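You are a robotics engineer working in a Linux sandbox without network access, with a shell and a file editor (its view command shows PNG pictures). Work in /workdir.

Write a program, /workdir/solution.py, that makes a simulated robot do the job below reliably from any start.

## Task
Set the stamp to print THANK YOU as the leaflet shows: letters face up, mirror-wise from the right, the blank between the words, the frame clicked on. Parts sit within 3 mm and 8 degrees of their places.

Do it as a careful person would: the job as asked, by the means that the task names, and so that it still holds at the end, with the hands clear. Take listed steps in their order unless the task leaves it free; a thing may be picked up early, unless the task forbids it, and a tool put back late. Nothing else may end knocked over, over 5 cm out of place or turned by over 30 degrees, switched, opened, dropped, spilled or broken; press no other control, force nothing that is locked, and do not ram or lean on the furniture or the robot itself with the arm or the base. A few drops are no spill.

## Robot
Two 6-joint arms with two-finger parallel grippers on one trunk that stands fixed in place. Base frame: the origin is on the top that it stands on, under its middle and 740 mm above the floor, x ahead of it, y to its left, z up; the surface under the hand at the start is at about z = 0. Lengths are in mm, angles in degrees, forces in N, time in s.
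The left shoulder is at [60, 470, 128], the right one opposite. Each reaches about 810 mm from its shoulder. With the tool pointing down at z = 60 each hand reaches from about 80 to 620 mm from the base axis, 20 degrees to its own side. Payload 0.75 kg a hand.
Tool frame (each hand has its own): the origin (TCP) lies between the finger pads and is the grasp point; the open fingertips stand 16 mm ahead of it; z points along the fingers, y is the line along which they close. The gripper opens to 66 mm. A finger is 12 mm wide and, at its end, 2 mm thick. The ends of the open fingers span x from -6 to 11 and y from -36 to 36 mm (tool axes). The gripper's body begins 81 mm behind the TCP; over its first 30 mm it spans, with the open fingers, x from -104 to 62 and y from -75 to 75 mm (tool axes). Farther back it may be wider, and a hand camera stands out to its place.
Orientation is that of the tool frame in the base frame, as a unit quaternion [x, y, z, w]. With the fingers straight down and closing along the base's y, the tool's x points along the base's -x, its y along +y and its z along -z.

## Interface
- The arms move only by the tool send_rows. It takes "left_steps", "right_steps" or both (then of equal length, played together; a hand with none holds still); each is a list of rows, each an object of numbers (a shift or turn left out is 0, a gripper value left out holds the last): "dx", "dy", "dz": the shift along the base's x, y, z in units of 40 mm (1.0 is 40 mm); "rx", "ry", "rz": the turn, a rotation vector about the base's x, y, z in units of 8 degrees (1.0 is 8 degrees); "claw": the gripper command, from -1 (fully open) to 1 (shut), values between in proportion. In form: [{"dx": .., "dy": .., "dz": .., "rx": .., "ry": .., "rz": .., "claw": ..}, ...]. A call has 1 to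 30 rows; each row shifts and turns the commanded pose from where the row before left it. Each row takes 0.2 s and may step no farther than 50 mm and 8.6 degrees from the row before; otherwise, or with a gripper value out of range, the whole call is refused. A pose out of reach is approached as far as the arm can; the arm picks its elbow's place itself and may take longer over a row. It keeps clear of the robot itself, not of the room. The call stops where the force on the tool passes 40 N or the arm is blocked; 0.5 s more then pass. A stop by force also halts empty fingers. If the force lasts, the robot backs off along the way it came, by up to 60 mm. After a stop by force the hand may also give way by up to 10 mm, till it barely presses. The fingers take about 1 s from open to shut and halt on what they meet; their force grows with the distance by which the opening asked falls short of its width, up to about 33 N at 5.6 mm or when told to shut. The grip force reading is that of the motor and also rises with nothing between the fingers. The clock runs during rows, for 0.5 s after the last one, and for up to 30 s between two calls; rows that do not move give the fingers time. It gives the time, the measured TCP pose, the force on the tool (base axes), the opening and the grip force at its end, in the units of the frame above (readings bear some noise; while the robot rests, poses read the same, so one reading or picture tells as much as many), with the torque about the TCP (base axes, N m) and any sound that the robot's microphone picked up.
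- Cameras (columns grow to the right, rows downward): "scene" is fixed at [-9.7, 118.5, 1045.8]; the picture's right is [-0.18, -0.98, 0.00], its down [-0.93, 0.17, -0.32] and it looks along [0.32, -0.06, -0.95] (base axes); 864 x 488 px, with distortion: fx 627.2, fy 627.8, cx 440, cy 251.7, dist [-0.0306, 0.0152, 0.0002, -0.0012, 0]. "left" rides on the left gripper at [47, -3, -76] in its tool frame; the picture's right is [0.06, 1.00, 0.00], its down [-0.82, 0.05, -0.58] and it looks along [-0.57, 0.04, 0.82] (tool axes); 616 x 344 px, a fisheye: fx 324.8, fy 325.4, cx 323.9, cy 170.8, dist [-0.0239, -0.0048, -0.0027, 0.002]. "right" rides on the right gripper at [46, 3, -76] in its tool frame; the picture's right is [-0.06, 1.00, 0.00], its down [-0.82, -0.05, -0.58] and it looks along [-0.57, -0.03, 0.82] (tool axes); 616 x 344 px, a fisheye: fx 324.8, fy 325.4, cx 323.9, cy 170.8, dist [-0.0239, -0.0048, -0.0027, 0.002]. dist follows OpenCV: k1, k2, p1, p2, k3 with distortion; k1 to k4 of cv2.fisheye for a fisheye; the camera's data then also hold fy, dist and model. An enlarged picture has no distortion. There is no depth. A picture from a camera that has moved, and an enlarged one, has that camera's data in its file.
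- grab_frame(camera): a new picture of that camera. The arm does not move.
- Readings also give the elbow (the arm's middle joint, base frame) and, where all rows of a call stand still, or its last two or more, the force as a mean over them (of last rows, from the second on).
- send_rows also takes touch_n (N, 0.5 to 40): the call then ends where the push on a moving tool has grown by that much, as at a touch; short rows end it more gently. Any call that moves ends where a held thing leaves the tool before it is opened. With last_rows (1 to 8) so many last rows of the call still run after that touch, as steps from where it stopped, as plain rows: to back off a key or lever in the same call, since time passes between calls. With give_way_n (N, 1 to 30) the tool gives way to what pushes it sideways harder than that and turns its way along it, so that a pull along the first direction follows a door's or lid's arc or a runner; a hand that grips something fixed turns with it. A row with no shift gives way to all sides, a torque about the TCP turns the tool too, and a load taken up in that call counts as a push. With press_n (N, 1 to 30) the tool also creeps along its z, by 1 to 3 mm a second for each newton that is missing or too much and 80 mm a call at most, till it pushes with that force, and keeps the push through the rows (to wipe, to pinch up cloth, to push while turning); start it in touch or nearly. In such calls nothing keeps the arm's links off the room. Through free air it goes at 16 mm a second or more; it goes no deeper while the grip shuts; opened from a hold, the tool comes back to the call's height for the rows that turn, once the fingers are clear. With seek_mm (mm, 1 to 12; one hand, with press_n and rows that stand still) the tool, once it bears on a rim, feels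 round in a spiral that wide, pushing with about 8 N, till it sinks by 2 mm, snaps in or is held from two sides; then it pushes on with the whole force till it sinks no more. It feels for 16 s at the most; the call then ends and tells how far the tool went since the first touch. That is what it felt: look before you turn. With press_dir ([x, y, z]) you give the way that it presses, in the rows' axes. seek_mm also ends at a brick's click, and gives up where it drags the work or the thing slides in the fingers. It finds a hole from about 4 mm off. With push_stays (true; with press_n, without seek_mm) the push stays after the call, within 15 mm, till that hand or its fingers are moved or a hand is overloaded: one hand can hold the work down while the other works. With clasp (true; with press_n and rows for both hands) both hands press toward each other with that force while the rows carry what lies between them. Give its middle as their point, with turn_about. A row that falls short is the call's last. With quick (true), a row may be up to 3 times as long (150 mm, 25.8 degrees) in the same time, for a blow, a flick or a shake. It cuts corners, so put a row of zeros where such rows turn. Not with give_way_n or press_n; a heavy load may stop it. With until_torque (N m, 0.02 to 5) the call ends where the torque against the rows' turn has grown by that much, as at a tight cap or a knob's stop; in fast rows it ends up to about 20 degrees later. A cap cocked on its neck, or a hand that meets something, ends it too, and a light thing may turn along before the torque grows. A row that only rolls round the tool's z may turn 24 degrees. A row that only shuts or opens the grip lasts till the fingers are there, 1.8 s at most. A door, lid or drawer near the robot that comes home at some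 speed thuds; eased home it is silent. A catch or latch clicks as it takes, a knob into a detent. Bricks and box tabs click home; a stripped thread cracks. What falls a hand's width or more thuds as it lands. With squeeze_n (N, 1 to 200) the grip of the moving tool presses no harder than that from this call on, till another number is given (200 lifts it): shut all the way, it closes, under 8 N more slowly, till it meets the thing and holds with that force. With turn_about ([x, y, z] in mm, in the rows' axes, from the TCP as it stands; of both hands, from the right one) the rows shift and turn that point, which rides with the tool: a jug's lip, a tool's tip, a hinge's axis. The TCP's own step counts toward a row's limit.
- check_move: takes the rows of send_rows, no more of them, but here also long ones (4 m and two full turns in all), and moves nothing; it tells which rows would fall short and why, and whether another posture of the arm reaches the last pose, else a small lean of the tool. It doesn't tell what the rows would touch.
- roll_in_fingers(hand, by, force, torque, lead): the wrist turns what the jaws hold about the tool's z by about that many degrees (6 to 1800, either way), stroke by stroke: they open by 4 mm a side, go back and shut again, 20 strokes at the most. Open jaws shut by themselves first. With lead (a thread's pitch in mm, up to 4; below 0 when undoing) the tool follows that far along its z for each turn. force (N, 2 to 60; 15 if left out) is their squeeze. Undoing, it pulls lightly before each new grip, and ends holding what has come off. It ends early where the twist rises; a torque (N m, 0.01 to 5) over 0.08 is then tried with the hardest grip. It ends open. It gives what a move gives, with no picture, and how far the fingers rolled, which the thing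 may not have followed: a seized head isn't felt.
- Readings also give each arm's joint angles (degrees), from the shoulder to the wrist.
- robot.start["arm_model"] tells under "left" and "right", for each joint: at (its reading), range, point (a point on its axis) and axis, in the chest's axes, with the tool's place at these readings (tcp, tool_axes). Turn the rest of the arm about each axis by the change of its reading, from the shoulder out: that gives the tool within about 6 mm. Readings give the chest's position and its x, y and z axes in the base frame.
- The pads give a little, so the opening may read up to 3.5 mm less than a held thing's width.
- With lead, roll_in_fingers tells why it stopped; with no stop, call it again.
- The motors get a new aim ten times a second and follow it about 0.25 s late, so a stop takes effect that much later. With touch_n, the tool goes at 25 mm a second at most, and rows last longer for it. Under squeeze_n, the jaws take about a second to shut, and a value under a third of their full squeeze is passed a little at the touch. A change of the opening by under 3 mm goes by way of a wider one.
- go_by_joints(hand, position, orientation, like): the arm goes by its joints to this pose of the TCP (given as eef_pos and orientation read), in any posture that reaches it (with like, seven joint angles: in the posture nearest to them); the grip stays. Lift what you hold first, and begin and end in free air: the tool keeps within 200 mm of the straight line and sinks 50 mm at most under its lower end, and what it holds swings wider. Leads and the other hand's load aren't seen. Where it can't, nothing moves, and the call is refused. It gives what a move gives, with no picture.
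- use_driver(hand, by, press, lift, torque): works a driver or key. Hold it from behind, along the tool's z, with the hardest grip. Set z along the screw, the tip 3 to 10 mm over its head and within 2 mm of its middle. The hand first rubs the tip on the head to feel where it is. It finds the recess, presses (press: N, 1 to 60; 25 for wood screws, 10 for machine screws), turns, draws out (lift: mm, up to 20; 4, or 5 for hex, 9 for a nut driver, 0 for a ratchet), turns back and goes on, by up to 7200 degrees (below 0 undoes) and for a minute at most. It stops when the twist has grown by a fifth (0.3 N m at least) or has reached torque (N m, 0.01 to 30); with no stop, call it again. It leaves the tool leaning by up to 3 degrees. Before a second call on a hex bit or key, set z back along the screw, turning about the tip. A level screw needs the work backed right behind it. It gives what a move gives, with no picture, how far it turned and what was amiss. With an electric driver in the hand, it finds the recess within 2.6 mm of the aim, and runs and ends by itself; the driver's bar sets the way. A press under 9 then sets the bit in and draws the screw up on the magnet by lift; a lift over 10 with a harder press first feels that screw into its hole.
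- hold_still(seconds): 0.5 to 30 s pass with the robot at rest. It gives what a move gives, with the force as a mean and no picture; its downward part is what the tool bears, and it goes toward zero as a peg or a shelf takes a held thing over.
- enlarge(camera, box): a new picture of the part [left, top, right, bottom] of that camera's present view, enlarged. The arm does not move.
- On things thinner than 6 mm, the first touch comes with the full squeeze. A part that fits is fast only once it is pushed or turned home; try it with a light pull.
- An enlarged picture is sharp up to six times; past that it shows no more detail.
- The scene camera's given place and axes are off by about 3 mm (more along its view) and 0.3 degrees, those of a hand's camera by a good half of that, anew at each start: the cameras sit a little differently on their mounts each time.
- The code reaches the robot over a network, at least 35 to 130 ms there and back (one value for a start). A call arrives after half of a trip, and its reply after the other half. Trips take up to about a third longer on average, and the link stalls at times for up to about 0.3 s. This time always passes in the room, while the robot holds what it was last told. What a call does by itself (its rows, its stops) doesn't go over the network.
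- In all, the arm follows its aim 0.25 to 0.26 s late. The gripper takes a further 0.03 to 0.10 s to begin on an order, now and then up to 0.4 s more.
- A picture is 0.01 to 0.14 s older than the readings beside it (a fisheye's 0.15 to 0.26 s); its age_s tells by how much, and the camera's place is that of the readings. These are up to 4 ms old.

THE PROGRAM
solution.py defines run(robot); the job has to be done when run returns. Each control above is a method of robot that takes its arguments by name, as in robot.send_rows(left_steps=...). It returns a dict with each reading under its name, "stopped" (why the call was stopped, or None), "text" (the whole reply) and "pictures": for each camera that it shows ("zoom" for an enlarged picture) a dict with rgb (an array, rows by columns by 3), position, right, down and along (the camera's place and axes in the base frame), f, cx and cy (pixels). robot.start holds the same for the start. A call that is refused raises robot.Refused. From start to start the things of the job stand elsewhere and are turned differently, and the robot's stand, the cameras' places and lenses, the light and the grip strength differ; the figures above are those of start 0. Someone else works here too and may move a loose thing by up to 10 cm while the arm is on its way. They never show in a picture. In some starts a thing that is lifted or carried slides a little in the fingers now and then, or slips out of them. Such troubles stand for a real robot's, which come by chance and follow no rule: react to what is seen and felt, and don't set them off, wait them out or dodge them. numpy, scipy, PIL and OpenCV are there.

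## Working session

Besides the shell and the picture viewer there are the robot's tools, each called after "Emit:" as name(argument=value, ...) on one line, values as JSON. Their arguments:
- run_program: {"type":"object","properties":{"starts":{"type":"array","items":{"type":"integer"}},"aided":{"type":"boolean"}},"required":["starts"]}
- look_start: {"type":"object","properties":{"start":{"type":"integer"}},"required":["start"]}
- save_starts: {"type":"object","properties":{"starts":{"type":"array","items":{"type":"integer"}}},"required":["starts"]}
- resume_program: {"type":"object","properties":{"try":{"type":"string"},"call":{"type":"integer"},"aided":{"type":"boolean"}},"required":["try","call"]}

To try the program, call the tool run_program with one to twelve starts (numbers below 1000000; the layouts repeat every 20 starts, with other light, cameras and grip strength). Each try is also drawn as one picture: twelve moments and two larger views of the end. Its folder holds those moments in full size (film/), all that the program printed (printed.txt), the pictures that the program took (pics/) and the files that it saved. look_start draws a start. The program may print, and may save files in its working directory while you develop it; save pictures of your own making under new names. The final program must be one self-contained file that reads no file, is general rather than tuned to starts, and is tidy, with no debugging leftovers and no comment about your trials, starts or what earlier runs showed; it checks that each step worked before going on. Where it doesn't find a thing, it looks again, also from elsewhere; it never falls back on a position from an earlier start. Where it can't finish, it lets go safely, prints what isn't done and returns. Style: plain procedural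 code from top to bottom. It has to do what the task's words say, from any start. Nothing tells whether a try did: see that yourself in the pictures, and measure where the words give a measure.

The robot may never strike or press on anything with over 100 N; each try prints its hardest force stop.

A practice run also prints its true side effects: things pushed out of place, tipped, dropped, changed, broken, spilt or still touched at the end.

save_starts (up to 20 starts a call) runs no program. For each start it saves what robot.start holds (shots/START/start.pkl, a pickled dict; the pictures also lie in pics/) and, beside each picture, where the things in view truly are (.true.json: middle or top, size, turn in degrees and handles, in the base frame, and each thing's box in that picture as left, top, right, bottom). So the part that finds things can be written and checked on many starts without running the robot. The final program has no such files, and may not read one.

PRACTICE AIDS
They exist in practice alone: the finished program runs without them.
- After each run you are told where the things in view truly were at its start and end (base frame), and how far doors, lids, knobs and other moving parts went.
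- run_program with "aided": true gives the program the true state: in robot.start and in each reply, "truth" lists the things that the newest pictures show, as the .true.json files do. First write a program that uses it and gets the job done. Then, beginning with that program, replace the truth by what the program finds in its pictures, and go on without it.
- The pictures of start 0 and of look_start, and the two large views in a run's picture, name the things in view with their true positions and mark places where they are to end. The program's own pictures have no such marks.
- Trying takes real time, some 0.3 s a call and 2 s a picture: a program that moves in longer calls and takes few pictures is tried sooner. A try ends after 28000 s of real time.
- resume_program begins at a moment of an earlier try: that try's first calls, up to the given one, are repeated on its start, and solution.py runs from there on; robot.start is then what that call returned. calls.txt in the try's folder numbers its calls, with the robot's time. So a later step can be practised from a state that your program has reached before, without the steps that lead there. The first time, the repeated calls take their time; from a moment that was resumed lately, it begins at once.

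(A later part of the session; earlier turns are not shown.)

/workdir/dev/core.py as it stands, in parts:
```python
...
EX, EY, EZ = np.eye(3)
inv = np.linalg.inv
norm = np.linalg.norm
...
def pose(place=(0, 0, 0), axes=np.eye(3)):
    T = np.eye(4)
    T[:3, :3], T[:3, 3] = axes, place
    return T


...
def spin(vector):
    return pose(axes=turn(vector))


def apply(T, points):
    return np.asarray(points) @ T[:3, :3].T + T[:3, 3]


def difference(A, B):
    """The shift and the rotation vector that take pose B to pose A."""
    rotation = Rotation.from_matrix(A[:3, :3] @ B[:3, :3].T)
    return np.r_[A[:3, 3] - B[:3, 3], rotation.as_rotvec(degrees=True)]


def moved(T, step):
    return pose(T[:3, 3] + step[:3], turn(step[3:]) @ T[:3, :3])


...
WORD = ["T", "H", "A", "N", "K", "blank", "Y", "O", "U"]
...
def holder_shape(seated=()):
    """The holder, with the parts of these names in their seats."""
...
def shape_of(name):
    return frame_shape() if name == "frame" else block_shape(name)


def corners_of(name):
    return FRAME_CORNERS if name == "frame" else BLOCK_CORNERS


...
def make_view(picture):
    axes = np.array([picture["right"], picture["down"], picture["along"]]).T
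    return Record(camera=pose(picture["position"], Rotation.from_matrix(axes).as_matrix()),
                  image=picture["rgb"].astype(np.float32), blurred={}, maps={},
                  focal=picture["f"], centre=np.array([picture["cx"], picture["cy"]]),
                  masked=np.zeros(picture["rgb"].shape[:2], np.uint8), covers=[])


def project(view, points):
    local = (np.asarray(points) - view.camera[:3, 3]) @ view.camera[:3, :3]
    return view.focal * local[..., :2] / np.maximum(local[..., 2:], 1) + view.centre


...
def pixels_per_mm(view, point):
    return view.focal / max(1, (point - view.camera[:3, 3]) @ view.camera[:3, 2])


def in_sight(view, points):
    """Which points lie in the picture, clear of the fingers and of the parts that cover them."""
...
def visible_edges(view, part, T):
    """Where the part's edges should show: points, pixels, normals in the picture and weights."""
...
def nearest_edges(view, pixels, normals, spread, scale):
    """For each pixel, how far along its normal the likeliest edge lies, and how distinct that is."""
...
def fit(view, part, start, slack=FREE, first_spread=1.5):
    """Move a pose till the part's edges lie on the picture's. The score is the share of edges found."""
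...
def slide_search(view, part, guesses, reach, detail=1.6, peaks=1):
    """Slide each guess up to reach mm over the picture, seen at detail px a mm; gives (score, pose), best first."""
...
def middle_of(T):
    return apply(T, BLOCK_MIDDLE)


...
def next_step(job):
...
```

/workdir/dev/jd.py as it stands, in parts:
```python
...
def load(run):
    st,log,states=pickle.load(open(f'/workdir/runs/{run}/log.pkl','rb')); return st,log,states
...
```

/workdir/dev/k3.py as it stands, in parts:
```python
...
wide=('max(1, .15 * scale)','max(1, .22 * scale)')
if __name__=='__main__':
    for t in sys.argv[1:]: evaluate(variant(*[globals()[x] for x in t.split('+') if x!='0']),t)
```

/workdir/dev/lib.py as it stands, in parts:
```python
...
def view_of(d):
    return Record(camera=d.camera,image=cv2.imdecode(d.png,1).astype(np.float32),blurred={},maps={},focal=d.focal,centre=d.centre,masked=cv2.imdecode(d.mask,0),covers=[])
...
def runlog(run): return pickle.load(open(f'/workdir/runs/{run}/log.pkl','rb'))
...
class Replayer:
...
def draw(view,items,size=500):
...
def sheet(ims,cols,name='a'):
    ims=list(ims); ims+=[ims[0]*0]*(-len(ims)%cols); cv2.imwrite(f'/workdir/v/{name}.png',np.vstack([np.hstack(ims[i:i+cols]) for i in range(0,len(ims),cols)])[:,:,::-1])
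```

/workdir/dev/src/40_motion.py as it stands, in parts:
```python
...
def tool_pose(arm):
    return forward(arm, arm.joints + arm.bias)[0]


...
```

View /workdir/v/a.png

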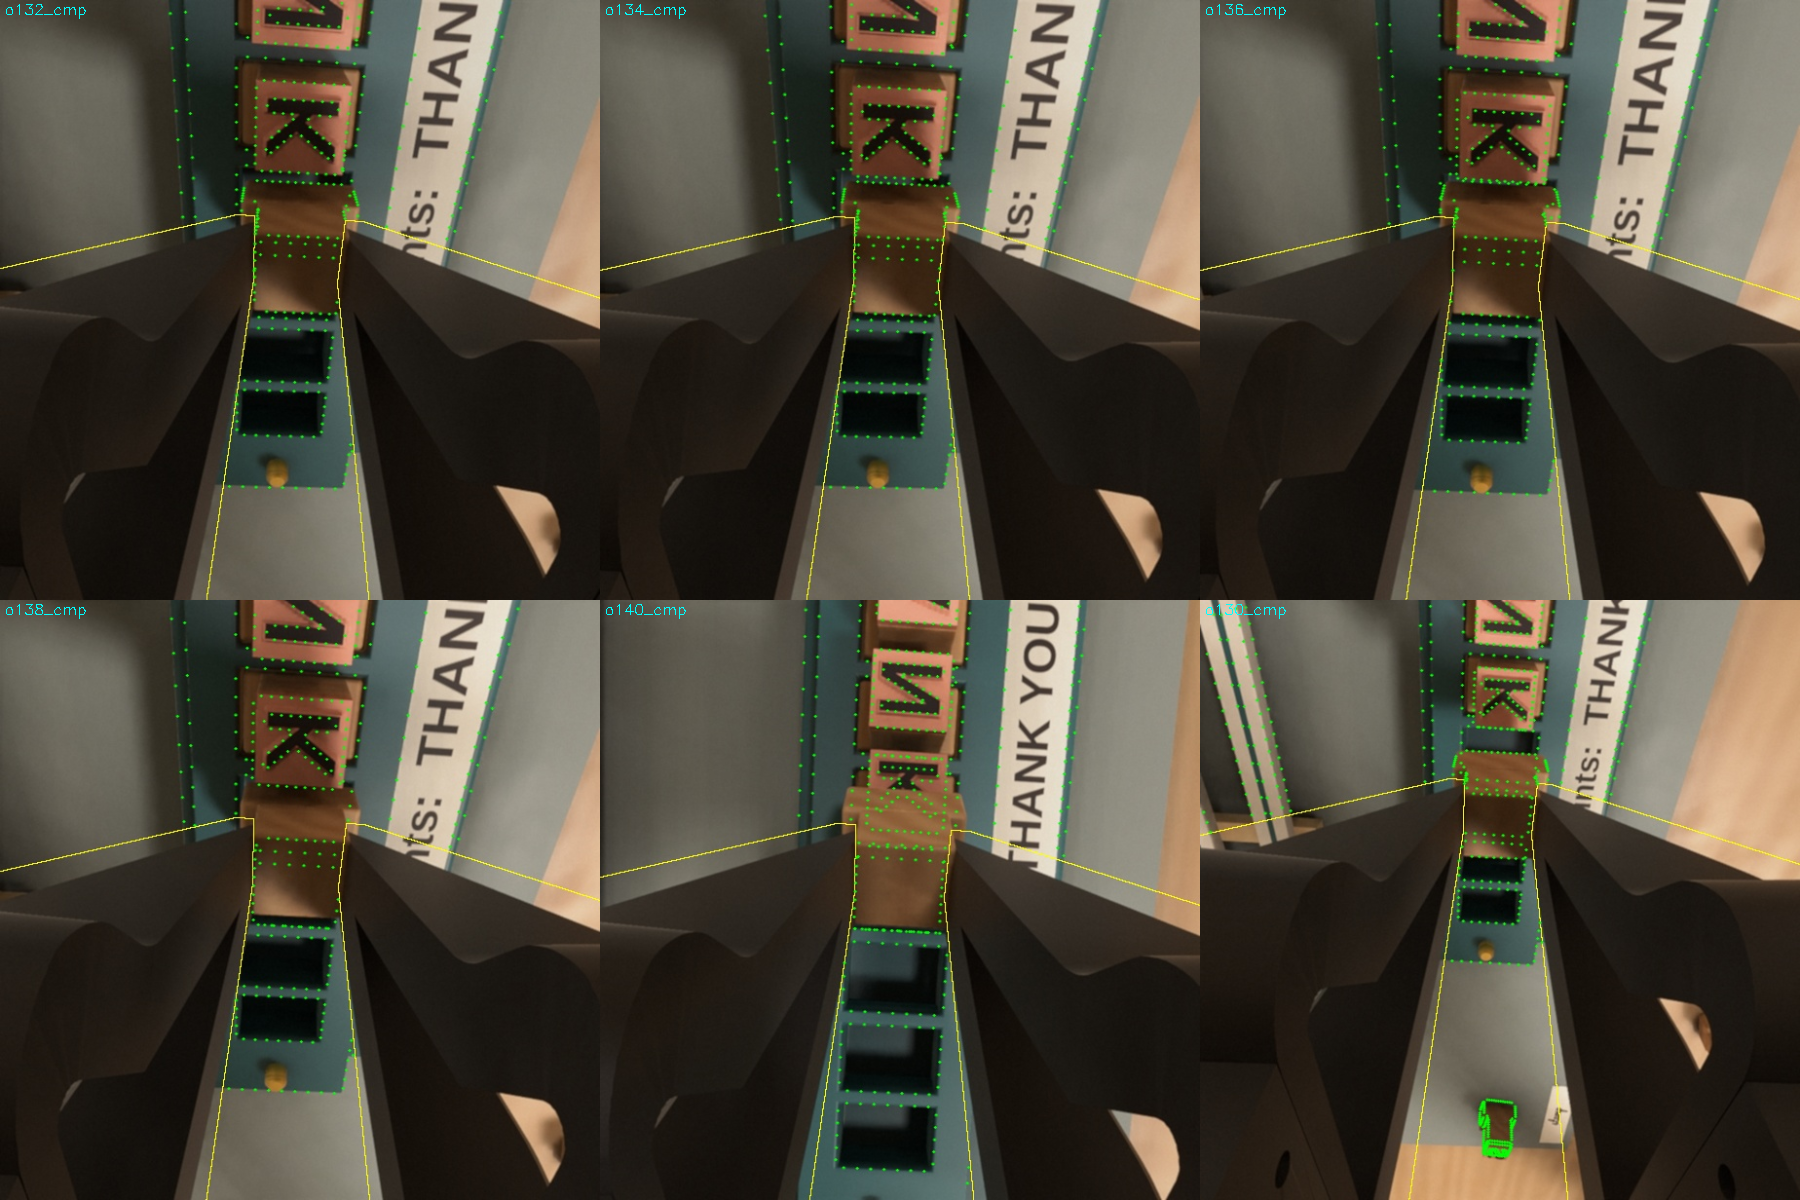

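```bash
cd /workdir; export OMP_NUM_THREADS=1 OPENBLAS_NUM_THREADS=1; cat dev/src_v5/[0-9]*.py > dev/core_v5.py; cat > dev/m4.py <<'E'
from lib import *
import core_v5 as C, sys
def pack(v): return dict(camera=v.camera,png=cv2.imencode('.png',v.image.astype(np.uint8))[1],focal=v.focal,centre=v.centre,mask=cv2.imencode('.png',v.masked)[1])
for s in sys.argv[1:]:
    run=f'013_start{s}'; st,log,states=runlog(run); loads=[]; confs=[]
    fl=C.find_load; cs=C.confirm_seat; hv=C.hand_view; last=[]
    def spyv(*a,**k):
        v=hv(*a,**k); last[:]=[v]; return v
    def spy(job,arm,view):
        n=job.robot.n; d=dict(pack(view),n=n,run=run,tool=C.tool_pose(arm),held=arm.held,name=arm.load.name,grip=arm.grip,holder=job.holder,seated=job.seated,covered=len(view.covers),truth=log[n-1][2].get('truth'),first=not hasattr(arm.load,'_seen'))
        arm.load._seen=1
        r=fl(job,arm,view); d['res']=arm.held; loads.append(d); return r
    def spyc(job,arm,thing):
        d=dict(run=run,name=thing.name,before=thing.pose,seated=job.seated,holder0=job.holder)
        cs(job,arm,thing); n=job.robot.n
        d.update(pack(last[0]),n=n,holder=job.holder,res=thing.pose,truth=log[n-1][2].get('truth')); confs.append(d)
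    C.find_load=spy; C.confirm_seat=spyc; C.hand_view=spyv
    for (k,sv),(k2,_) in zip(states,states[1:]+[(len(log),0)]):
        if not any(nm=='send_rows' and list(kw.values())[0][0].get('claw')==1 for nm,kw,r in log[k:k2]): continue
        job=pickle.loads(sv); job.robot=Replayer(run,k,k2); job.scene=make_view(st['pictures']['scene'])
        try: C.next_step(job)
        except (Stop,C.Mishap) as e: pass
    C.find_load=fl; C.confirm_seat=cs; C.hand_view=hv
    pickle.dump((loads,confs),open(f'/workdir/dev/load_{run}.pkl','wb')); print(run,len(loads),len(confs),flush=True)
E
(python dev/m4.py 28 29 30 31 32 33 & python dev/m4.py 34 35 36 37 38 39; wait) 2>&1 | tail -20
```

```text
013_start28 45 10
013_start34 57 10
013_start29 56 11
013_start35 53 10
013_start30 51 10
013_start36 56 9
013_start31 45 10
013_start37 58 10
013_start32 72 10
013_start38 18 3
013_start33 60 10
013_start39 51 10
```

```bash
cd /workdir; export OMP_NUM_THREADS=1 OPENBLAS_NUM_THREADS=1; cat > dev/m5.py <<'E'
from lib import *
np.set_printoptions(precision=1,suppress=True,linewidth=200)
L=[Record(**d) for f in sorted(glob.glob('/workdir/dev/load_013*.pkl')) for d in pickle.load(open(f,'rb'))[0]]
print(len(L))
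for d in L:
    ch=difference(d.res,d.held)
    if norm(ch[:3])>(4 if d.first else 1.5) or norm(ch[3:])>(4 if d.first else 2.5): print(d.run,d.n,d.name,'first' if d.first else '',ch)
F=np.array([difference(d.res,d.held) for d in L if d.first and d.name!='frame']); print(np.median(F,0),np.median(abs(F-np.median(F,0)),0)*1.48)
for nm in WORD+['frame']:
    F=np.array([difference(d.res,d.held) for d in L if not d.first and d.name==nm]); print(nm,len(F),np.round(np.median(abs(F),0)*1.48,2).tolist())
E
python dev/m5.py
```

```text
622
013_start29 138 blank  [-15.1   0.3  -0.5  -0.1 -30.1  -0.2]
013_start29 140 blank  [-4.2 -0.5  6.6 -0.1 -2.9 -0. ]
013_start29 142 blank  [-2.2  1.9  5.8 -0.   0.4  0.3]
013_start29 168 None first [-0.6 -0.4  1.1  2.2  3.9  0.8]
013_start30 87 A first [ 2.4  0.  -3.3 -2.5 16.8 -0.8]
013_start30 165 blank  [ 0.5 -0.4 -1.8  1.1 -1.6  0.4]
013_start32 174 K  [ 1.9 -0.4 -1.9  0.7  1.5 -0.1]
013_start32 176 K  [-2.   0.4  2.1 -0.6 -1.6  0.1]
013_start33 124 K first [ 1.6  0.6 -1.8 -0.5 -4.3  1.4]
013_start33 198 blank  [ 0.1  0.  -1.6 -0.4 -1.   0.4]
013_start33 203 blank  [-0.  -0.  -4.9 -0.7 -3.4  0.7]
013_start33 207 blank  [ 0.1  0.1  4.8  0.3  3.2 -1.1]
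013_start33 209 blank  [-0.1 -0.1 -3.7 -0.2 -2.4  1.6]
013_start33 212 blank  [ 0.1  0.   3.8  0.9  2.4 -1.3]
013_start33 216 blank  [ 0.  -0.  -1.7 -0.3 -0.4  0.8]
013_start33 219 blank  [-0.1  0.   1.9  0.2  0.5 -0.8]
013_start33 223 blank  [-0.1 -0.1 -3.4 -0.3 -2.1  1.4]
013_start33 226 blank  [ 0.1  0.1  3.6  0.4  2.1 -1.4]
013_start34 159 blank  [-0.3 -0.1 -2.5  0.7 -3.1  0.3]
013_start35 79 A  [ 0.1  0.1  1.8 -0.2  0.3 -0.2]
013_start35 156 blank  [ 0.5 -0.   0.7  0.1  3.  -0.1]
013_start35 259 frame first [-0.8 -0.2  4.5  0.2  0.5 -0.2]
013_start36 285 frame  [ 0.1 -0.5  2.1 -0.2 -4.  -1.3]
013_start37 203 blank  [ 0.9  0.5 -1.4 -0.2  0.1 -1. ]
013_start38 257 A first [ 0.2  0.3 -0.9 -2.1 -3.5  0.3]
013_start39 81 H  [ 1.  -0.1  2.6  0.2 -0.2  0. ]
013_start39 233 blank  [ 0.3  0.1  1.  -1.   2.3 -0.7]
013_start39 237 blank  [-13.4  -0.1  -1.8   0.3 -31.3   0.5]
013_start39 241 blank  [ 0.3  0.1  2.8  0.3  7.9 -0.1]
013_start39 255 blank  [-1.3 -0.5  3.8  1.7 -0.4  0.6]
[-0.1 -0.1 -0.5  0.   0.3  0. ] [1.  0.2 1.1 0.3 0.3 0.4]
T 45 [0.06, 0.03, 0.16, 0.06, 0.12, 0.06]
H 61 [0.08, 0.03, 0.16, 0.09, 0.18, 0.12]
A 38 [0.14, 0.04, 0.23, 0.11, 0.19, 0.1]
N 54 [0.06, 0.04, 0.12, 0.1, 0.11, 0.11]
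K 33 [0.26, 0.07, 0.15, 0.08, 0.28, 0.11]
blank 90 [0.13, 0.06, 0.62, 0.23, 0.53, 0.28]
Y 49 [0.06, 0.06, 0.13, 0.1, 0.09, 0.1]
O 37 [0.06, 0.04, 0.13, 0.1, 0.18, 0.09]
U 36 [0.07, 0.04, 0.11, 0.08, 0.14, 0.14]
frame 40 [0.06, 0.01, 0.06, 0.09, 0.07, 0.01]
```

```bash
cd /workdir; export OMP_NUM_THREADS=1 OPENBLAS_NUM_THREADS=1; cat > dev/m6.py <<'E'
from lib import *
import sys
L={(d['run'][-2:],d['n']):Record(**d) for f in sorted(glob.glob('/workdir/dev/load_013*.pkl')) for d in pickle.load(open(f,'rb'))[0]}
def crop(v,T,part,half=90,z=2.5,label=''):
    c=project(v,middle_of(T)).astype(int); half=int(17*pixels_per_mm(v,middle_of(T))); z=450/(2*half)
    im=(255*(v.image/255)**.55).astype(np.uint8); im[v.masked>0]//=2
    x0,y0=c[0]-half,c[1]-half
    im=cv2.warpAffine(im,np.float32([[z,0,-x0*z],[0,z,-y0*z]]),(450,450),flags=cv2.INTER_CUBIC)
    P,px,n,w=visible_edges(v,part,T); k=in_sight(v,P); px,n=px[k],n[k]
    sc=pixels_per_mm(v,P[k].mean(0)); off,cl=nearest_edges(v,px,n,max(1,.15*sc),sc); fo=cl*np.exp(-.5*(off/max(1,.15*sc))**2)
    for u,q,l in zip(px,fo,cl): cv2.circle(im,(int((u[0]-x0)*z*16),int((u[1]-y0)*z*16)),28,(0,255,0) if q>.6 else (0,0,255) if l<.6 else (255,0,0),-1,cv2.LINE_AA,4)
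    cv2.putText(im,label,(3,15),0,.5,(255,255,0)); return im
if __name__=='__main__':
    ims=[]
    for a in sys.argv[1:]:
        s,n=a.split('/'); d=L[s,int(n)]; ims.append(crop(view_of(d),d.tool@d.res,shape_of(d.name),label=a))
    sheet(ims,4)
E
python dev/m6.py 33/203 33/207 39/233 39/237 39/253 39/255 34/159 30/87
```

```text
(no output)
```

View /workdir/v/a.png

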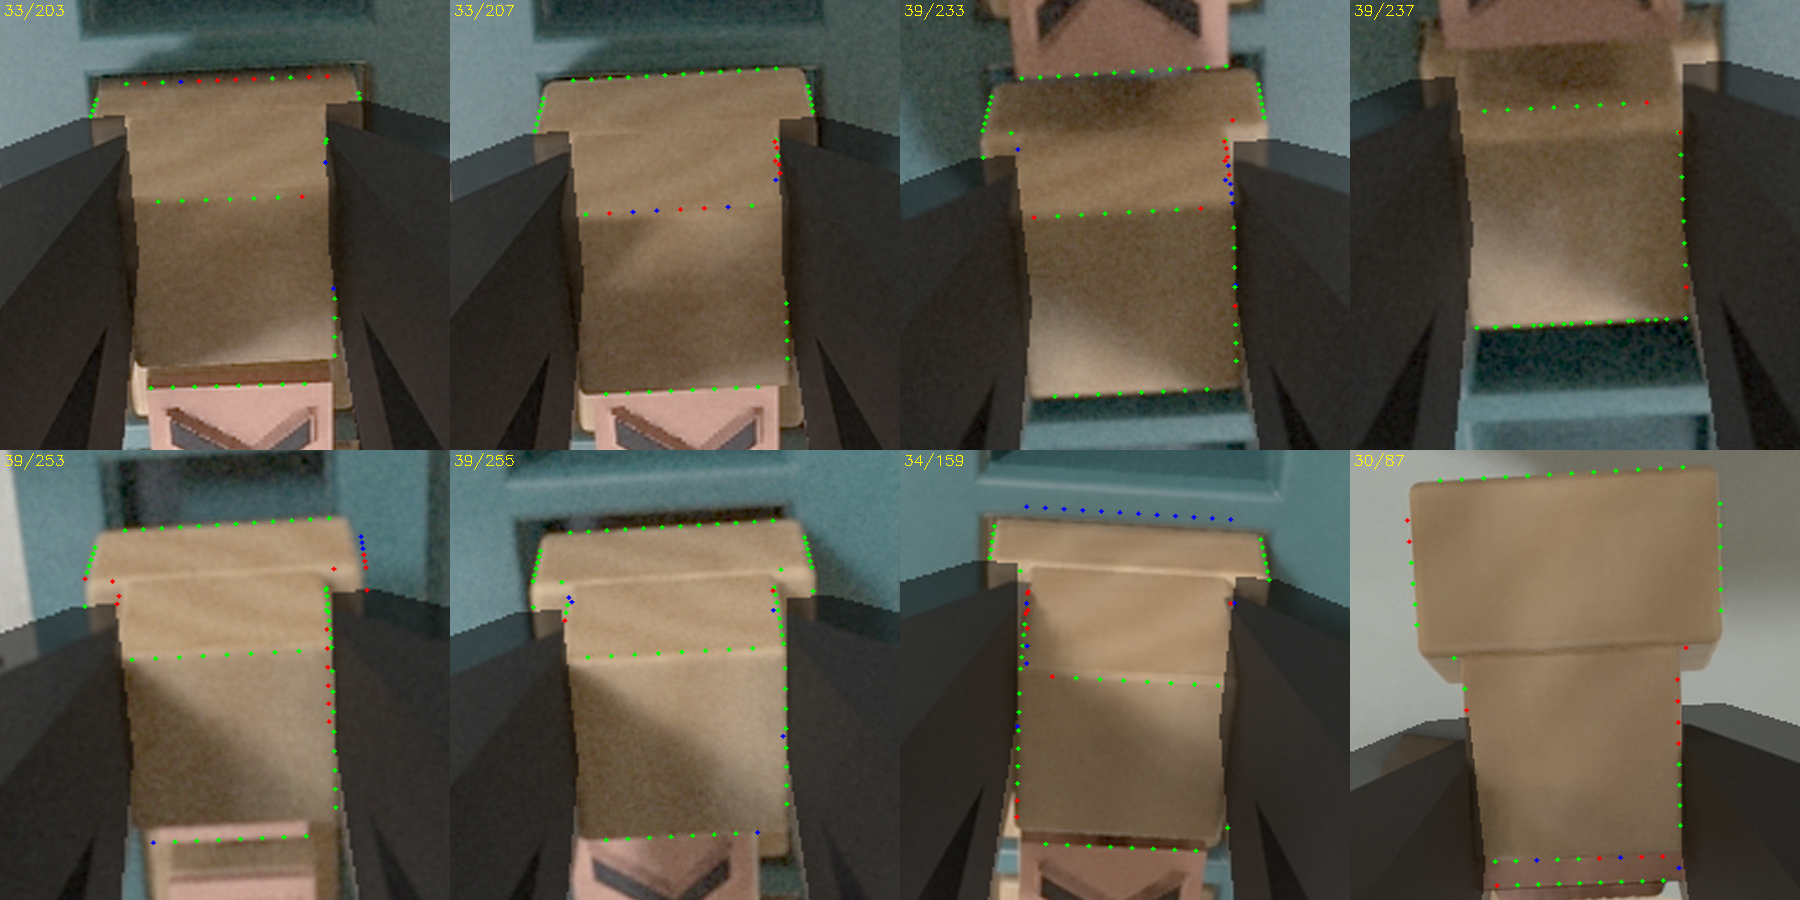

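```bash
cd /workdir; export OMP_NUM_THREADS=1 OPENBLAS_NUM_THREADS=1; cat > dev/m7.py <<'E'
from lib import *
import sys,os
np.set_printoptions(precision=1,suppress=True,linewidth=200)
L=[Record(**d) for f in sorted(glob.glob('/workdir/dev/load_013*.pkl')) for d in pickle.load(open(f,'rb'))[0]]
seqs=[]
for d in L:
    if d.first: seqs.append([])
    seqs[-1].append(d)
def tview(d):
    v=view_of(d); v.camera=inv(d.tool)@v.camera
    if d.covered: v.covers=[(holder_shape(d.seated),inv(d.tool)@d.holder)]
    return v
def reference(seq):
    part=shape_of(seq[0].name); V=[tview(d) for d in seq]
    cands=[d.res for d in seq]
    ev=np.array([[fit(v,part,T,(.01,)*6,.15).evidence for v in V] for T in cands])
    return cands[ev.sum(1).argmax()]
def base_err(name,A,B):
    c=corners_of(name)[:8:2]; off=apply(inv(B)@A,c)-c
    return np.r_[off.mean(0),difference(A,B)[3:]]
if __name__=='__main__':
    refs={}
    for seq in seqs:
        if seq[0].name in('blank',None) : refs[seq[0].run,seq[0].n]=reference(seq)
        else:
            D=np.array([difference(d.res,seq[0].res) for d in seq]); refs[seq[0].run,seq[0].n]=moved(seq[0].res,np.median(D,0))
    pickle.dump(refs,open('/workdir/dev/loadrefs.pkl','wb'))
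    for seq in seqs:
        if seq[0].name=='blank':
            R=refs[seq[0].run,seq[0].n]; print(seq[0].run,seq[0].n,'grasp',base_err('blank',seq[0].held,R)[[0,2,4]],' '.join(str(base_err('blank',d.res,R)[[0,2]]) for d in seq))
E
time python dev/m7.py
```

```text
013_start28 130 grasp [ 0.3 -2.  -0. ] [-0.1 -0.3] [-0.2 -0.4] [0. 0.] [-0.1 -0.2] [ 0.2 -0.1]
013_start29 130 grasp [-1.5 -1.7 -0.4] [0. 0.] [-0.2 -0.5] [-0.3 -0.9] [ 0.5 -0.4] [-14.6   0.2] [-18.9  -6.3] [-21.2 -12.1]
013_start29 181 grasp [-0.8 -1.   0.4] [0. 0.] [-0.   0.3] [-0.4 -0.4]
013_start30 157 grasp [-1.3 -0.5 -0.9] [-0.5  1.2] [0. 0.] [ 0.1 -0.2] [-0.5  1.6] [-0.5  1.3]
013_start31 128 grasp [ 1.6  1.  -0.9] [0. 0.]
013_start31 137 grasp [ 1.3 -1.7  0.3] [ 0.  -0.1] [-0.   0.1] [0. 0.] [0.2 0.2]
013_start32 194 grasp [ 0.7  0.6 -1.7] [-0.1  0.3] [ 0.7 -0.2] [ 0. -0.] [-0.1  0.7]
013_start33 176 grasp [ 0.7  0.1 -1.7] [0. 0.]
013_start33 188 grasp [ 1.  -2.2  0.2] [-0.  -0.1] [-0.2 -0.6] [-0.1 -0.4] [0. 0.] [-0.  -0.3] [0.1 1.3] [-0.  0.] [-0.   4.9] [0.1 0.1] [-0.1  3.8] [0.  0.1] [0.  0.1] [0.1 1.8] [-0.  -0.1] [0.  0.2] [-0.1  3.5] [-0. -0.] [ 0.3 -0.9] [ 0.  -0.2] [ 0.4 -0.6]
013_start34 141 grasp [ 1.1 -0.8 -1.4] [-0.1 -0.2] [-0.5 -1.1] [-0.6 -1.1] [-0.4 -0.8] [0. 0.] [-0.4 -0.9] [-0.5 -0.9] [0.  0.1] [-0.  -0.1] [-0.   2.4]
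013_start35 152 grasp [ 0.4 -0.5  0.2] [-0.  -0.1] [-0.  0.] [-0.5 -0.7]
013_start36 161 grasp [-0.6 -0.6 -0.9] [ 0. -0.] [0.9 0.5] [1.  0.5]
013_start36 194 grasp [-1.  -1.5 -0.4] [-0.  -0.1] [-0.   0.2] [0. 0.] [-0.   0.1] [ 0.3 -0.8] [-0.7 -0.2]
013_start37 145 grasp [ 1.7  1.1 -0.2] [ 0. -0.] [-0.1  0.3] [ 0.1 -0.1] [-0.2  0.4] [ 0.1 -0.1] [ 0. -0.] [-0.2  0.3] [ 0.1 -0. ] [ 0.1 -0.1] [ 0.1 -0. ] [ 0.1 -0. ] [-0.1  0.2] [ 0. -0.] [-0.1  0.1] [-0.   0.1] [-0.1  0.2] [-0.2  0.4] [-0.1  0.1] [-0.   0.1] [ 0.1 -0.1] [ 0.7 -0.9]
013_start37 200 grasp [ 0.9  1.  -0.9] [ 0.3 -1.7] [0. 0.] [ 0.1 -0.3] [-0.  -0.1]
013_start39 218 grasp [ 0.7  0.6 -0.4] [-0. -0.]
013_start39 229 grasp [ 0.2 -0.9 -0. ] [0. 0.] [-0.   0.6] [ 0.2 -0.4] [-0.2 -0.1] [-13.6   1.7] [-13.3  -1.2]
013_start39 253 grasp [-0.1  3.1 -0. ] [-1.2  3.7] [ 0.  -0.1] [0. 0.] [-0.   0.4]
real	0m13.286s
user	0m12.797s
sys	0m0.455s
```

```bash
cd /workdir; export OMP_NUM_THREADS=1 OPENBLAS_NUM_THREADS=1; cat > dev/m8.py <<'E'
from m7 import *
refs=pickle.load(open('/workdir/dev/loadrefs.pkl','rb'))
GRIPPED=3,1,3,.7,3,.7
def new_find(view,part,held,P):
    def appeal(found):
        change=difference(found.pose,held)
        return found.evidence-min(P.cap,P.w*norm(change/ (1,1,1,2,2,2)))
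    sight=(held[:3,3]-view.camera[:3,3]); sight/=norm(sight)
    starts=[pose(depth*sight)@T for _,T in slide_search(view,part,[held],3,P.detail)[:1] for depth in (-2,0,2)]
    fits=[fit(view,part,held,P.tight,.3)]+[fit(view,part,T,P.slack,P.spread) for T in starts]
    if max(f.score for f in fits)<.72:
        pivot=pose((3,0,8))
        slid=[pivot@pose(depth*EZ)@spin(tilt*EY)@inv(pivot)@held for depth,tilt in product((-3,0,3,6),(-30,-20,-10,-4,0,4,10,20,30))]
        fits+=[fit(view,part,T,P.slack) for _,T in slide_search(view,part,slid,6)[:6]]
    return max(fits,key=appeal)
def trial(P,names,verbose=False):
    E=[];low=0
    for seq in seqs:
        if seq[0].name not in names: continue
        R=refs[seq[0].run,seq[0].n]; held=seq[0].held; row=[]
        for d in seq:
            f=new_find(tview(d),shape_of(d.name),held,P)
            if f.score>.55: held=f.pose
            else: low+=1
            e=base_err(d.name,held,R); E.append(e); row.append(str(e[[0,2]])+('' if f.score>.72 else f'({f.score:.2f})'))
        if verbose and max(abs(e[:3]).max() for e in E[-len(seq):])>verbose: print(seq[0].run[-2:],seq[0].n,seq[0].name,' '.join(row))
    E=np.array(E); print(vars(P),'rms',np.round(np.sqrt((E**2).mean(0)),2).tolist(),'max',abs(E).max(0),'low',low,flush=True)
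if __name__=='__main__':
    base=dict(cap=10,w=1,tight=(.5,.5,.5,.5,1,.5),slack=GRIPPED,spread=.7,detail=1.6)
    trial(Record(**base),['blank'],.7)
    for ch in (dict(w=2),dict(w=.5),dict(spread=1.2),dict(detail=3),dict(tight=(.2,.2,.2,.2,.4,.2)),dict(slack=(1.5,.5,1.5,.5,1.5,.5))):
        trial(Record(**{**base,**ch}),['blank'])
E
time python dev/m8.py
```

```text
30 157 blank [-0.4  1.1] [-0.   0.1] [ 0.1 -0.2] [ 0. -0.] [-0.1  0. ]
32 194 blank [-0.3 -0.2] [ 0.7 -0.1] [-0.3 -0.9] [ 0.2 -0.3]
33 188 blank [-0.1 -0.2] [-0.2 -0.9] [-0.2 -0.9] [-0.  -0.1] [0.  0.1] [0.1 0.1] [0.  0.1] [0.  0.1] [0.1 0.2] [0.1 0.2] [0.1 0.2] [0.  0.1] [0.1 0.1] [0. 0.] [0.  0.1] [0.  0.1] [-0.  -0.1] [0.1 0.2] [ 0.  -0.2] [ 0.1 -0.2]
34 141 blank [-0.4 -0.7] [-0.6 -1.1] [-0.6 -1.2] [-0.5 -1.1] [-0.5 -0.9] [-0.4 -0.8] [-0.5 -1.1] [-0.5 -1.1] [-0.5 -0.9] [-2.4 -2.2]
37 145 blank [-0.  0.] [-0.1  0.1] [ 0.1 -0.1] [-0.2  0.4] [ 0.1 -0. ] [ 0.1 -0. ] [-0.2  0.3] [ 0.1 -0. ] [ 0.1 -0.1] [ 0.1 -0.1] [ 0.1 -0.1] [-0.1  0.1] [ 0.1 -0.1] [-0.1  0.1] [-0.   0.1] [-0.   0.1] [-0.3  0.5] [-0.1  0.1] [-0.1  0.1] [ 0.2 -0.2] [ 0.7 -1. ](0.68)
37 200 blank [ 0.3 -1.3] [ 0.  -0.1] [ 0.1 -0.1] [-0.  -0.1]
39 218 blank [ 0.  -0.1](0.71)
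{'cap': 10, 'w': 1, 'tight': (0.5, 0.5, 0.5, 0.5, 1, 0.5), 'slack': (3, 1, 3, 0.7, 3, 0.7), 'spread': 0.7, 'detail': 1.6} rms [0.31, 0.15, 0.48, 0.52, 0.48, 0.23] max [2.4 0.7 2.2 2.  1.7 0.7] low 0
{'cap': 10, 'w': 2, 'tight': (0.5, 0.5, 0.5, 0.5, 1, 0.5), 'slack': (3, 1, 3, 0.7, 3, 0.7), 'spread': 0.7, 'detail': 1.6} rms [0.32, 0.15, 0.59, 0.52, 0.52, 0.25] max [2.4 0.7 3.9 2.  1.8 0.7] low 0
{'cap': 10, 'w': 0.5, 'tight': (0.5, 0.5, 0.5, 0.5, 1, 0.5), 'slack': (3, 1, 3, 0.7, 3, 0.7), 'spread': 0.7, 'detail': 1.6} rms [0.32, 0.15, 0.51, 0.52, 0.5, 0.23] max [2.4 0.7 2.2 2.  2.  0.7] low 0
{'cap': 10, 'w': 1, 'tight': (0.5, 0.5, 0.5, 0.5, 1, 0.5), 'slack': (3, 1, 3, 0.7, 3, 0.7), 'spread': 1.2, 'detail': 1.6} rms [0.31, 0.15, 0.47, 0.53, 0.51, 0.22] max [2.4 0.7 2.2 2.  2.1 0.8] low 0
{'cap': 10, 'w': 1, 'tight': (0.5, 0.5, 0.5, 0.5, 1, 0.5), 'slack': (3, 1, 3, 0.7, 3, 0.7), 'spread': 0.7, 'detail': 3} rms [0.33, 0.16, 0.58, 0.55, 0.68, 0.25] max [2.4 0.7 2.2 2.  2.3 0.7] low 0
{'cap': 10, 'w': 1, 'tight': (0.2, 0.2, 0.2, 0.2, 0.4, 0.2), 'slack': (3, 1, 3, 0.7, 3, 0.7), 'spread': 0.7, 'detail': 1.6} rms [0.32, 0.16, 0.52, 0.54, 0.51, 0.24] max [2.4 0.7 2.2 2.  2.  0.7] low 0
{'cap': 10, 'w': 1, 'tight': (0.5, 0.5, 0.5, 0.5, 1, 0.5), 'slack': (1.5, 0.5, 1.5, 0.5, 1.5, 0.5), 'spread': 0.7, 'detail': 1.6} rms [0.3, 0.22, 1.61, 0.57, 0.59, 0.28] max [1.2 1.  9.8 2.1 1.7 0.9] low 0
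real	1m13.217s
user	1m10.727s
sys	0m2.520s
```

```bash
cd /workdir; export OMP_NUM_THREADS=1 OPENBLAS_NUM_THREADS=1; cat > dev/m9.py <<'E'
from m8 import *
P=Record(cap=8,w=1,tight=(.5,.5,.5,.5,1,.5),slack=GRIPPED,spread=1.2,detail=1.6)
if sys.argv[1]=='a':
    trial(P,[n for n in WORD if n!='blank']+[None],.9); trial(P,['frame'],.7)
else:
    rng=np.random.default_rng(0)
    for names in (['blank'],WORD[:5],['frame']):
        out=[]
        for seq in seqs:
            if seq[0].name not in names: continue
            R=refs[seq[0].run,seq[0].n]
            for d in seq[:4 if len(names)==1 else 1]:
                pivot=pose((3,0,8)); sl=(rng.normal()*2,0,rng.uniform(-2,6)); t=rng.normal()*(10 if d.name!='frame' else 6)
                held=inv(pivot@pose(sl)@spin(t*EY)@inv(pivot))@R
                f=new_find(tview(d),shape_of(d.name),held,P); e=base_err(d.name,f.pose,R); out.append(abs(e[:3]).max())
                if out[-1]>1.5: print(d.run[-2:],d.n,d.name,np.array(sl),round(t),e,round(f.score,2))
        print(names,len(out),np.median(out))
E
(python dev/m9.py a > /tmp/a.txt & python dev/m9.py b > /tmp/b.txt; wait); cat /tmp/a.txt /tmp/b.txt
```

```text
30 87 A [2.2 1.9](0.67)
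35 74 A [0.2 1.4] [-0.1  0.9] [-0.  -0.9] [-0.  -0.9]
35 193 O [-0.2  0.1](0.63)
39 76 H [0.1 1.1] [-0.1  1.4] [ 0.  -1.3] [-0.3 -1.3]
39 272 Y [ 0.1 -0.2] [ 0.1 -0.1] [0. 0.] [0.  0.1] [ 0.  -1.4] [-0.2 -1.4]
{'cap': 8, 'w': 1, 'tight': (0.5, 0.5, 0.5, 0.5, 1, 0.5), 'slack': (3, 1, 3, 0.7, 3, 0.7), 'spread': 1.2, 'detail': 1.6} rms [0.18, 0.12, 0.26, 0.22, 0.96, 0.17] max [ 2.2  2.3  1.9  2.4 18.5  1.3] low 0
36 281 frame [0.4 1. ] [0.3 2.1] [-0.1  0.1] [ 0. -0.] [ 0.1 -0. ] [ 0. -0.]
{'cap': 8, 'w': 1, 'tight': (0.5, 0.5, 0.5, 0.5, 1, 0.5), 'slack': (3, 1, 3, 0.7, 3, 0.7), 'spread': 1.2, 'detail': 1.6} rms [0.12, 0.09, 0.34, 0.71, 0.72, 0.23] max [0.4 0.5 2.1 1.7 3.9 1.3] low 0
30 159 blank [-1.3  0.   5.1] 8 [ 2.3  0.2  4.3 -0.1 -8.4  0. ] 0.75
30 162 blank [3.  0.  2.6] 15 [ 13.3  -0.1   0.5  -0.  -25.5  -0.1] 0.91
30 165 blank [2.7 0.  0.7] 3 [-0.5 -0.3  1.7  0.5 -1.5 -0.1] 0.8
33 194 blank [-2.6  0.   5.5] 6 [ 1.2  0.3  4.   0.1 -3.5  0. ] 0.7
34 141 blank [2.6 0.  5.4] 17 [ -2.6  -0.6   8.7  -0.2 -15.4  -0. ] 0.75
36 165 blank [ 1.4  0.  -1.5] 14 [ 2.2 -0.   0.5 -0.1  5.6  0.1] 0.67
37 200 blank [0.8 0.  5.3] 4 [ 1.2  0.3  2.6 -0.1 -3.6 -0.1] 0.91
37 207 blank [-0.2  0.   0.9] 11 [ 3.9  0.   0.1 -0.1 -9.   0. ] 0.95
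37 209 blank [-0.6  0.   0.2] -8 [-3.4  0.3  3.7 -0.   6.8 -0.1] 0.72
39 218 blank [-1.  0. -1.] -15 [ 5.8 -0.1  2.2 -0.3 13.2  0.1] 0.6
39 231 blank [-4.8  0.   5.8] -3 [ 0.8 -0.1  2.2 -0.   4.4 -0. ] 0.74
39 235 blank [-0.1  0.   2.1] -15 [-0.7  0.2 -1.9 -0.   1.  -0. ] 0.63
['blank'] 60 0.42578275078697736
30 97 A [-1.1  0.  -1.4] 31 [-15.9   0.    2.1   0.  -30.5   0. ] 0.74
35 46 H [1.3 0.  4.5] -38 [10.6 -1.2  9.2  0.1 35.1 -0.1] 0.59
39 76 H [1.6 0.  2.2] -4 [-1.7 -0.   1.4 -0.   2.6  0. ] 0.8
['T', 'H', 'A', 'N', 'K'] 70 0.1505057304031272
31 236 frame [-0.3  0.  -0.2] -6 [3.4 0.  0.1 0.  0.2 0. ] 0.73
34 271 frame [-0.7  0.   0.9] -5 [-5.1  0.   0.1  0.   0.3 -0. ] 0.73
35 263 frame [-1.4  0.   5.9] -4 [ 3.7 -0.   0.1 -0.1  0.1  0. ] 0.8
36 283 frame [-1.6  0.   0.1] 1 [ 0.4 -0.5  2.1  0.1  3.9  1.2] 0.82
['frame'] 44 0.19807990878138781
```

```bash
cd /workdir; export OMP_NUM_THREADS=1 OPENBLAS_NUM_THREADS=1; cat > dev/m10.py <<'E'
import m8
from m8 import *
def new_find(view,part,held,P):
    def appeal(found):
        change=difference(found.pose,held)
        return found.evidence+P.sw*found.score-P.cap*np.tanh(P.w*norm(change/(1,1,1,2,2,2))/P.cap)
    pivot=pose((3,0,8))
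    slid=[pivot@pose(depth*EZ)@spin(tilt*EY)@inv(pivot)@held for depth,tilt in product((-3,0,3,6),P.tilts)]
    starts=slide_search(view,part,[held],3)+slide_search(view,part,slid,6,P.detail)[:P.tries]
    fits=[fit(view,part,held,P.tight,.3)]+[fit(view,part,T,P.slack,P.spread) for _,T in starts]
    return max(fits,key=appeal)
m8.new_find=new_find
def slips(P,names):
    rng=np.random.default_rng(0); out=[]
    for seq in seqs:
        if seq[0].name not in names: continue
        R=refs[seq[0].run,seq[0].n]
        for d in seq[:4 if len(names)==1 else 1]:
            pivot=pose((3,0,8)); sl=(rng.normal()*2,0,rng.uniform(-2,6)); t=np.clip(rng.normal()*(8 if d.name!='frame' else 6),-25,25)
            held=inv(pivot@pose(sl)@spin(t*EY)@inv(pivot))@R
            f=new_find(tview(d),shape_of(d.name),held,P); e=base_err(d.name,f.pose,R); out.append(abs(e[:3]).max())
    out=np.array(out); print('   slips',names[0],len(out),'>1.5:',(out>1.5).sum(),np.sort(out)[-6:],flush=True)
base=dict(cap=6,w=1,sw=0,tight=(.5,.5,.5,.5,1,.5),slack=(5,1,5,.7,8,.7),spread=1.2,detail=1.6,tries=8,tilts=(-24,-16,-9,-4,0,4,9,16,24))
for ch in eval(sys.argv[1]):
    P=Record(**{**base,**ch}); print(ch); trial(P,['blank'],1.5); slips(P,['blank'])
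E
(python dev/m10.py "[{},dict(detail=3),dict(cap=3)]" > /tmp/a.txt & python dev/m10.py "[dict(sw=15),dict(detail=3,tries=14,spread=.8),dict(sw=15,detail=3)]" > /tmp/b.txt; wait); cat /tmp/a.txt /tmp/b.txt | sed "s/{'cap.*} rms/rms/" | cut -c1-200
```

```text
{}
29 130 blank [-0.  -0.1] [-0.1 -0. ] [-0.1  0.3] [-0.1  0.3] [ 0.2 -0.6] [0.1 0.4](0.67) [0.5 1.9]
34 141 blank [-0.4 -0.7] [-0.6 -1.1] [-0.5 -1.1] [-0.5 -1.1] [-0.6 -1.3] [-0.6 -1.2] [-0.6 -1.2] [-0.6 -1.2] [-0.5 -0.9] [-2.5 -2.3]
rms [0.34, 0.15, 0.56, 0.52, 0.72, 0.25] max [2.5 0.7 2.3 2.  2.5 0.7] low 0
   slips blank 60 >1.5: 2 [0.8 0.8 1.  1.3 3.4 3.9]
{'detail': 3}
33 188 blank [-0.  -0.1] [-0.2 -0.7] [-0.1 -0.5] [0. 0.] [0. 0.] [0.  0.1] [0. 0.] [ 0.4 -0.8] [ 0. -0.] [0.9 4.7] [0.1 0.2] [0.  0.1] [0.  0.1] [-0.  -0.1] [0.  0.1] [1.2 4.7] [ 0. -0.] [ 0.3 -0.8] [
34 141 blank [-0.1 -0.2] [-0.6 -1.1] [-0.6 -1.2] [-0.5 -1. ] [-0.6 -1.2] [-0.4 -0.9] [-0.5 -1.1] [-0.5 -1.1] [-0.5 -1. ] [-2.6 -2.3]
rms [0.37, 0.15, 0.83, 0.52, 0.74, 0.24] max [2.6 0.7 4.7 2.  2.6 0.7] low 0
   slips blank 60 >1.5: 2 [0.8 1.  1.  1.2 3.3 3.9]
{'cap': 3}
29 130 blank [-0.  -0.1] [-0.1 -0. ] [-0.1  0.3] [-0.1  0.3] [ 0.2 -0.6] [0.1 0.4](0.67) [0.5 1.9]
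33 188 blank [-0.  -0.1] [-0.3 -1. ] [-0.3 -1. ] [-0.  -0.1] [-0. -0.] [ 0.4 -0.8] [-0. -0.] [0. 0.] [ 0. -0.] [0.  0.1] [0.1 0.1] [-0.  0.] [0. 0.] [0. 0.] [0. 0.] [0.  0.1] [0. 0.] [0.1 0.2] [-0.1 -
34 141 blank [-0.4 -0.7] [-0.6 -1.1] [-0.5 -1.1] [-0.5 -1.1] [-0.6 -1.3] [-0.6 -1.2] [-0.6 -1.2] [-0.6 -1.2] [-0.5 -0.9] [-2.5 -2.3]
rms [1.32, 0.15, 0.56, 0.52, 2.48, 0.25] max [13.3  0.7  2.3  2.  24.9  0.7] low 0
   slips blank 60 >1.5: 2 [0.8 0.8 1.  1.3 3.4 3.9]
{'sw': 15}
29 130 blank [-0.  -0.1] [-0.1 -0. ] [-0.1  0.3] [-0.1  0.3] [ 0.2 -0.6] [0.1 0.4](0.67) [0.5 1.9]
34 141 blank [-0.4 -0.7] [-0.6 -1.1] [-0.5 -1.1] [-0.5 -1.1] [-0.6 -1.3] [-0.6 -1.2] [-0.6 -1.2] [-0.6 -1.2] [-0.5 -0.9] [-2.5 -2.3]
37 200 blank [-0.5  2.5] [0.  0.2] [ 0.1 -0.3] [-0.  -0.3]
rms [0.34, 0.15, 0.6, 0.52, 0.69, 0.25] max [2.5 0.7 2.5 2.  2.5 0.7] low 0
   slips blank 60 >1.5: 2 [0.8 0.8 1.  1.3 3.4 3.9]
{'detail': 3, 'tries': 14, 'spread': 0.8}
34 141 blank [-0.4 -0.7] [-0.5 -1.1] [-0.5 -1. ] [-0.5 -1.1] [-0.6 -1.2] [-0.5 -1.1] [-0.5 -1.1] [-0.5 -1. ] [-0.4 -0.9] [-2.5 -2.2]
rms [0.35, 0.15, 0.54, 0.52, 0.86, 0.24] max [2.5 0.7 2.2 1.9 2.8 0.7] low 0
   slips blank 60 >1.5: 1 [0.8 0.8 1.1 1.1 1.2 3.9]
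{'sw': 15, 'detail': 3}
29 130 blank [-0.  -0.1] [-0.1 -0.1] [-0.1  0.3] [-0.1  0.3] [ 0.1 -0.7] [-0.1 -0.4](0.63) [0.5 1.9]
34 141 blank [-0.1 -0.2] [-0.6 -1.1] [-0.6 -1.2] [-0.5 -1. ] [-0.6 -1.2] [-0.4 -0.9] [-0.5 -1.1] [-0.5 -1.1] [-0.5 -1. ] [-2.6 -2.3]
rms [0.35, 0.15, 0.56, 0.52, 0.8, 0.24] max [2.6 0.7 2.3 2.  2.8 0.7] low 0
   slips blank 60 >1.5: 2 [0.8 1.  1.  1.2 3.3 3.9]
```

```bash
cd /workdir; export OMP_NUM_THREADS=1 OPENBLAS_NUM_THREADS=1; sed -i 's/return found.evidence+P.sw.*/return found.evidence-P.w*norm(change)**P.cap/; s/^for ch in eval(sys.argv\[1\]):/for ch,names in eval(sys.argv[1]):/; s/trial(P,\[.blank.\],1.5); slips(P,\[.blank.\])/trial(P,names,1.5); slips(P,names)/' dev/m10.py
(python dev/m10.py "[(dict(cap=.5,w=2),['blank']),(dict(cap=.7,w=1.2),['blank']),(dict(cap=.7,w=1.2),['frame'])]" > /tmp/a.txt & python dev/m10.py "[(dict(cap=.7,w=1.2),['T','H','A','K','Y','O',None])]" > /tmp/b.txt; wait); cat /tmp/a.txt /tmp/b.txt | sed "s/{'cap.*} rms/rms/" | cut -c1-200
```

```text
{'cap': 0.5, 'w': 2}
34 141 blank [-0.4 -0.7] [-0.6 -1.1] [-0.5 -1.1] [-0.5 -1.1] [-0.6 -1.3] [-0.6 -1.2] [-0.6 -1.2] [-0.6 -1.2] [-0.5 -0.9] [-2.5 -2.3]
rms [0.34, 0.15, 0.53, 0.52, 0.64, 0.25] max [2.5 0.7 2.3 2.  2.3 0.7] low 0
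   slips blank 60 >1.5: 2 [0.8 0.8 1.  1.3 3.4 3.9]
{'cap': 0.7, 'w': 1.2}
29 130 blank [-0.  -0.1] [-0.1 -0. ] [-0.1  0.3] [-0.1  0.3] [ 0.2 -0.6] [0.1 0.4](0.67) [0.5 1.9]
33 188 blank [-0.  -0.1] [-0.3 -1. ] [-0.3 -1. ] [-0.  -0.1] [-0. -0.] [ 0.4 -0.9] [-0.  -0.1] [1.4 6.2] [-0.  -0.2] [1.  4.9] [0.1 0.2] [0.  0.2] [0.1 0.2] [-0.  -0.1] [-0. -0.] [0. 0.] [ 0. -0.] [ 0
34 141 blank [-0.4 -0.7] [-0.6 -1.1] [-0.5 -1.1] [-0.5 -1.1] [-0.6 -1.3] [-0.6 -1.2] [-0.6 -1.2] [-0.6 -1.2] [-0.5 -0.9] [-2.5 -2.3]
rms [0.38, 0.17, 0.95, 0.51, 0.74, 0.26] max [2.5 0.8 6.2 2.  2.5 0.7] low 0
   slips blank 60 >1.5: 3 [0.8 1.  1.3 2.2 3.4 3.9]
{'cap': 0.7, 'w': 1.2}
36 281 frame [0.4 1. ] [0.2 2.1] [-0.  0.] [ 0.1 -0. ] [ 0.1 -0.1] [0.1 0. ]
rms [0.14, 0.09, 0.34, 0.72, 0.73, 0.23] max [0.4 0.5 2.1 1.8 4.  1.3] low 0
   slips frame 44 >1.5: 2 [0.3 0.3 0.5 0.5 2.1 2.1]
{'cap': 0.7, 'w': 1.2}
30 87 A [2.2 2. ](0.60)
37 220 Y [-2.3  0.4] [-2.2  0.4] [-2.3  0.2] [-2.2  0.3] [ 1.  -0.1]
rms [0.31, 0.07, 0.29, 0.24, 1.23, 0.17] max [ 2.3  0.6  2.   2.5 19.   1.3] low 0
   slips T 82 >1.5: 2 [0.5 0.7 1.  1.1 2.2 2.3]
```

```bash
cd /workdir; export OMP_NUM_THREADS=1 OPENBLAS_NUM_THREADS=1; cat > dev/m11.py <<'E'
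import sys; sys.argv=['',"[]"]
from m10 import *
from m6 import crop
P=Record(**{**base,'cap':.5,'w':2}); ims=[]
for s,n in (('37',220),('30',87),('36',281)):
    seq=[q for q in seqs if q[0].run[-2:]==s and q[0].n==n][0]; held=seq[0].held; part=shape_of(seq[0].name)
    for d in seq[:2]:
        v=tview(d); f=new_find(v,part,held,P); held=f.pose; o=fit(v,part,d.res,(.01,)*6,.15)
        print(s,d.n,round(f.score,2),round(f.evidence),'old',round(o.score,2),round(o.evidence),difference(f.pose,d.res),difference(d.res,seq[0].held))
        if s!='36': ims+=[crop(v,f.pose,part,label=f'{s}/{d.n} new'),crop(v,d.res,part,label='old')]
        else: ims+=[draw(v,[(part,f.pose)],450),draw(v,[(part,d.res)],450)]
sheet(ims,4)
E
python dev/m11.py
```

```text
37 220 0.91 28 old 0.94 23 [-2.4  0.1 -1.4  0.  -5.7 -0.3] [ 1.1  0.1  0.6 -0.1 -0.6  0.4]
37 222 0.88 27 old 0.95 23 [-2.3 -0.  -1.1  0.2 -5.3 -0.3] [ 1.2  0.2  0.3 -0.4 -1.   0.4]
30 87 0.6 17 old 0.72 17 [ -2.4  -0.2   1.7   2.5 -19.    0.9] [ 2.4  0.  -3.3 -2.5 16.8 -0.8]
36 281 0.75 69 old 0.84 88 [ 0.2 -0.4  1.1 -0.6 -0.7 -0.2] [-0.7  0.6 -3.4  0.5  0.9  1.7]
36 283 0.83 86 old 0.83 85 [-0.  -0.   0.  -0.3 -0.   0. ] [-0.7  0.6 -3.5  0.4  0.9  1.7]
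```

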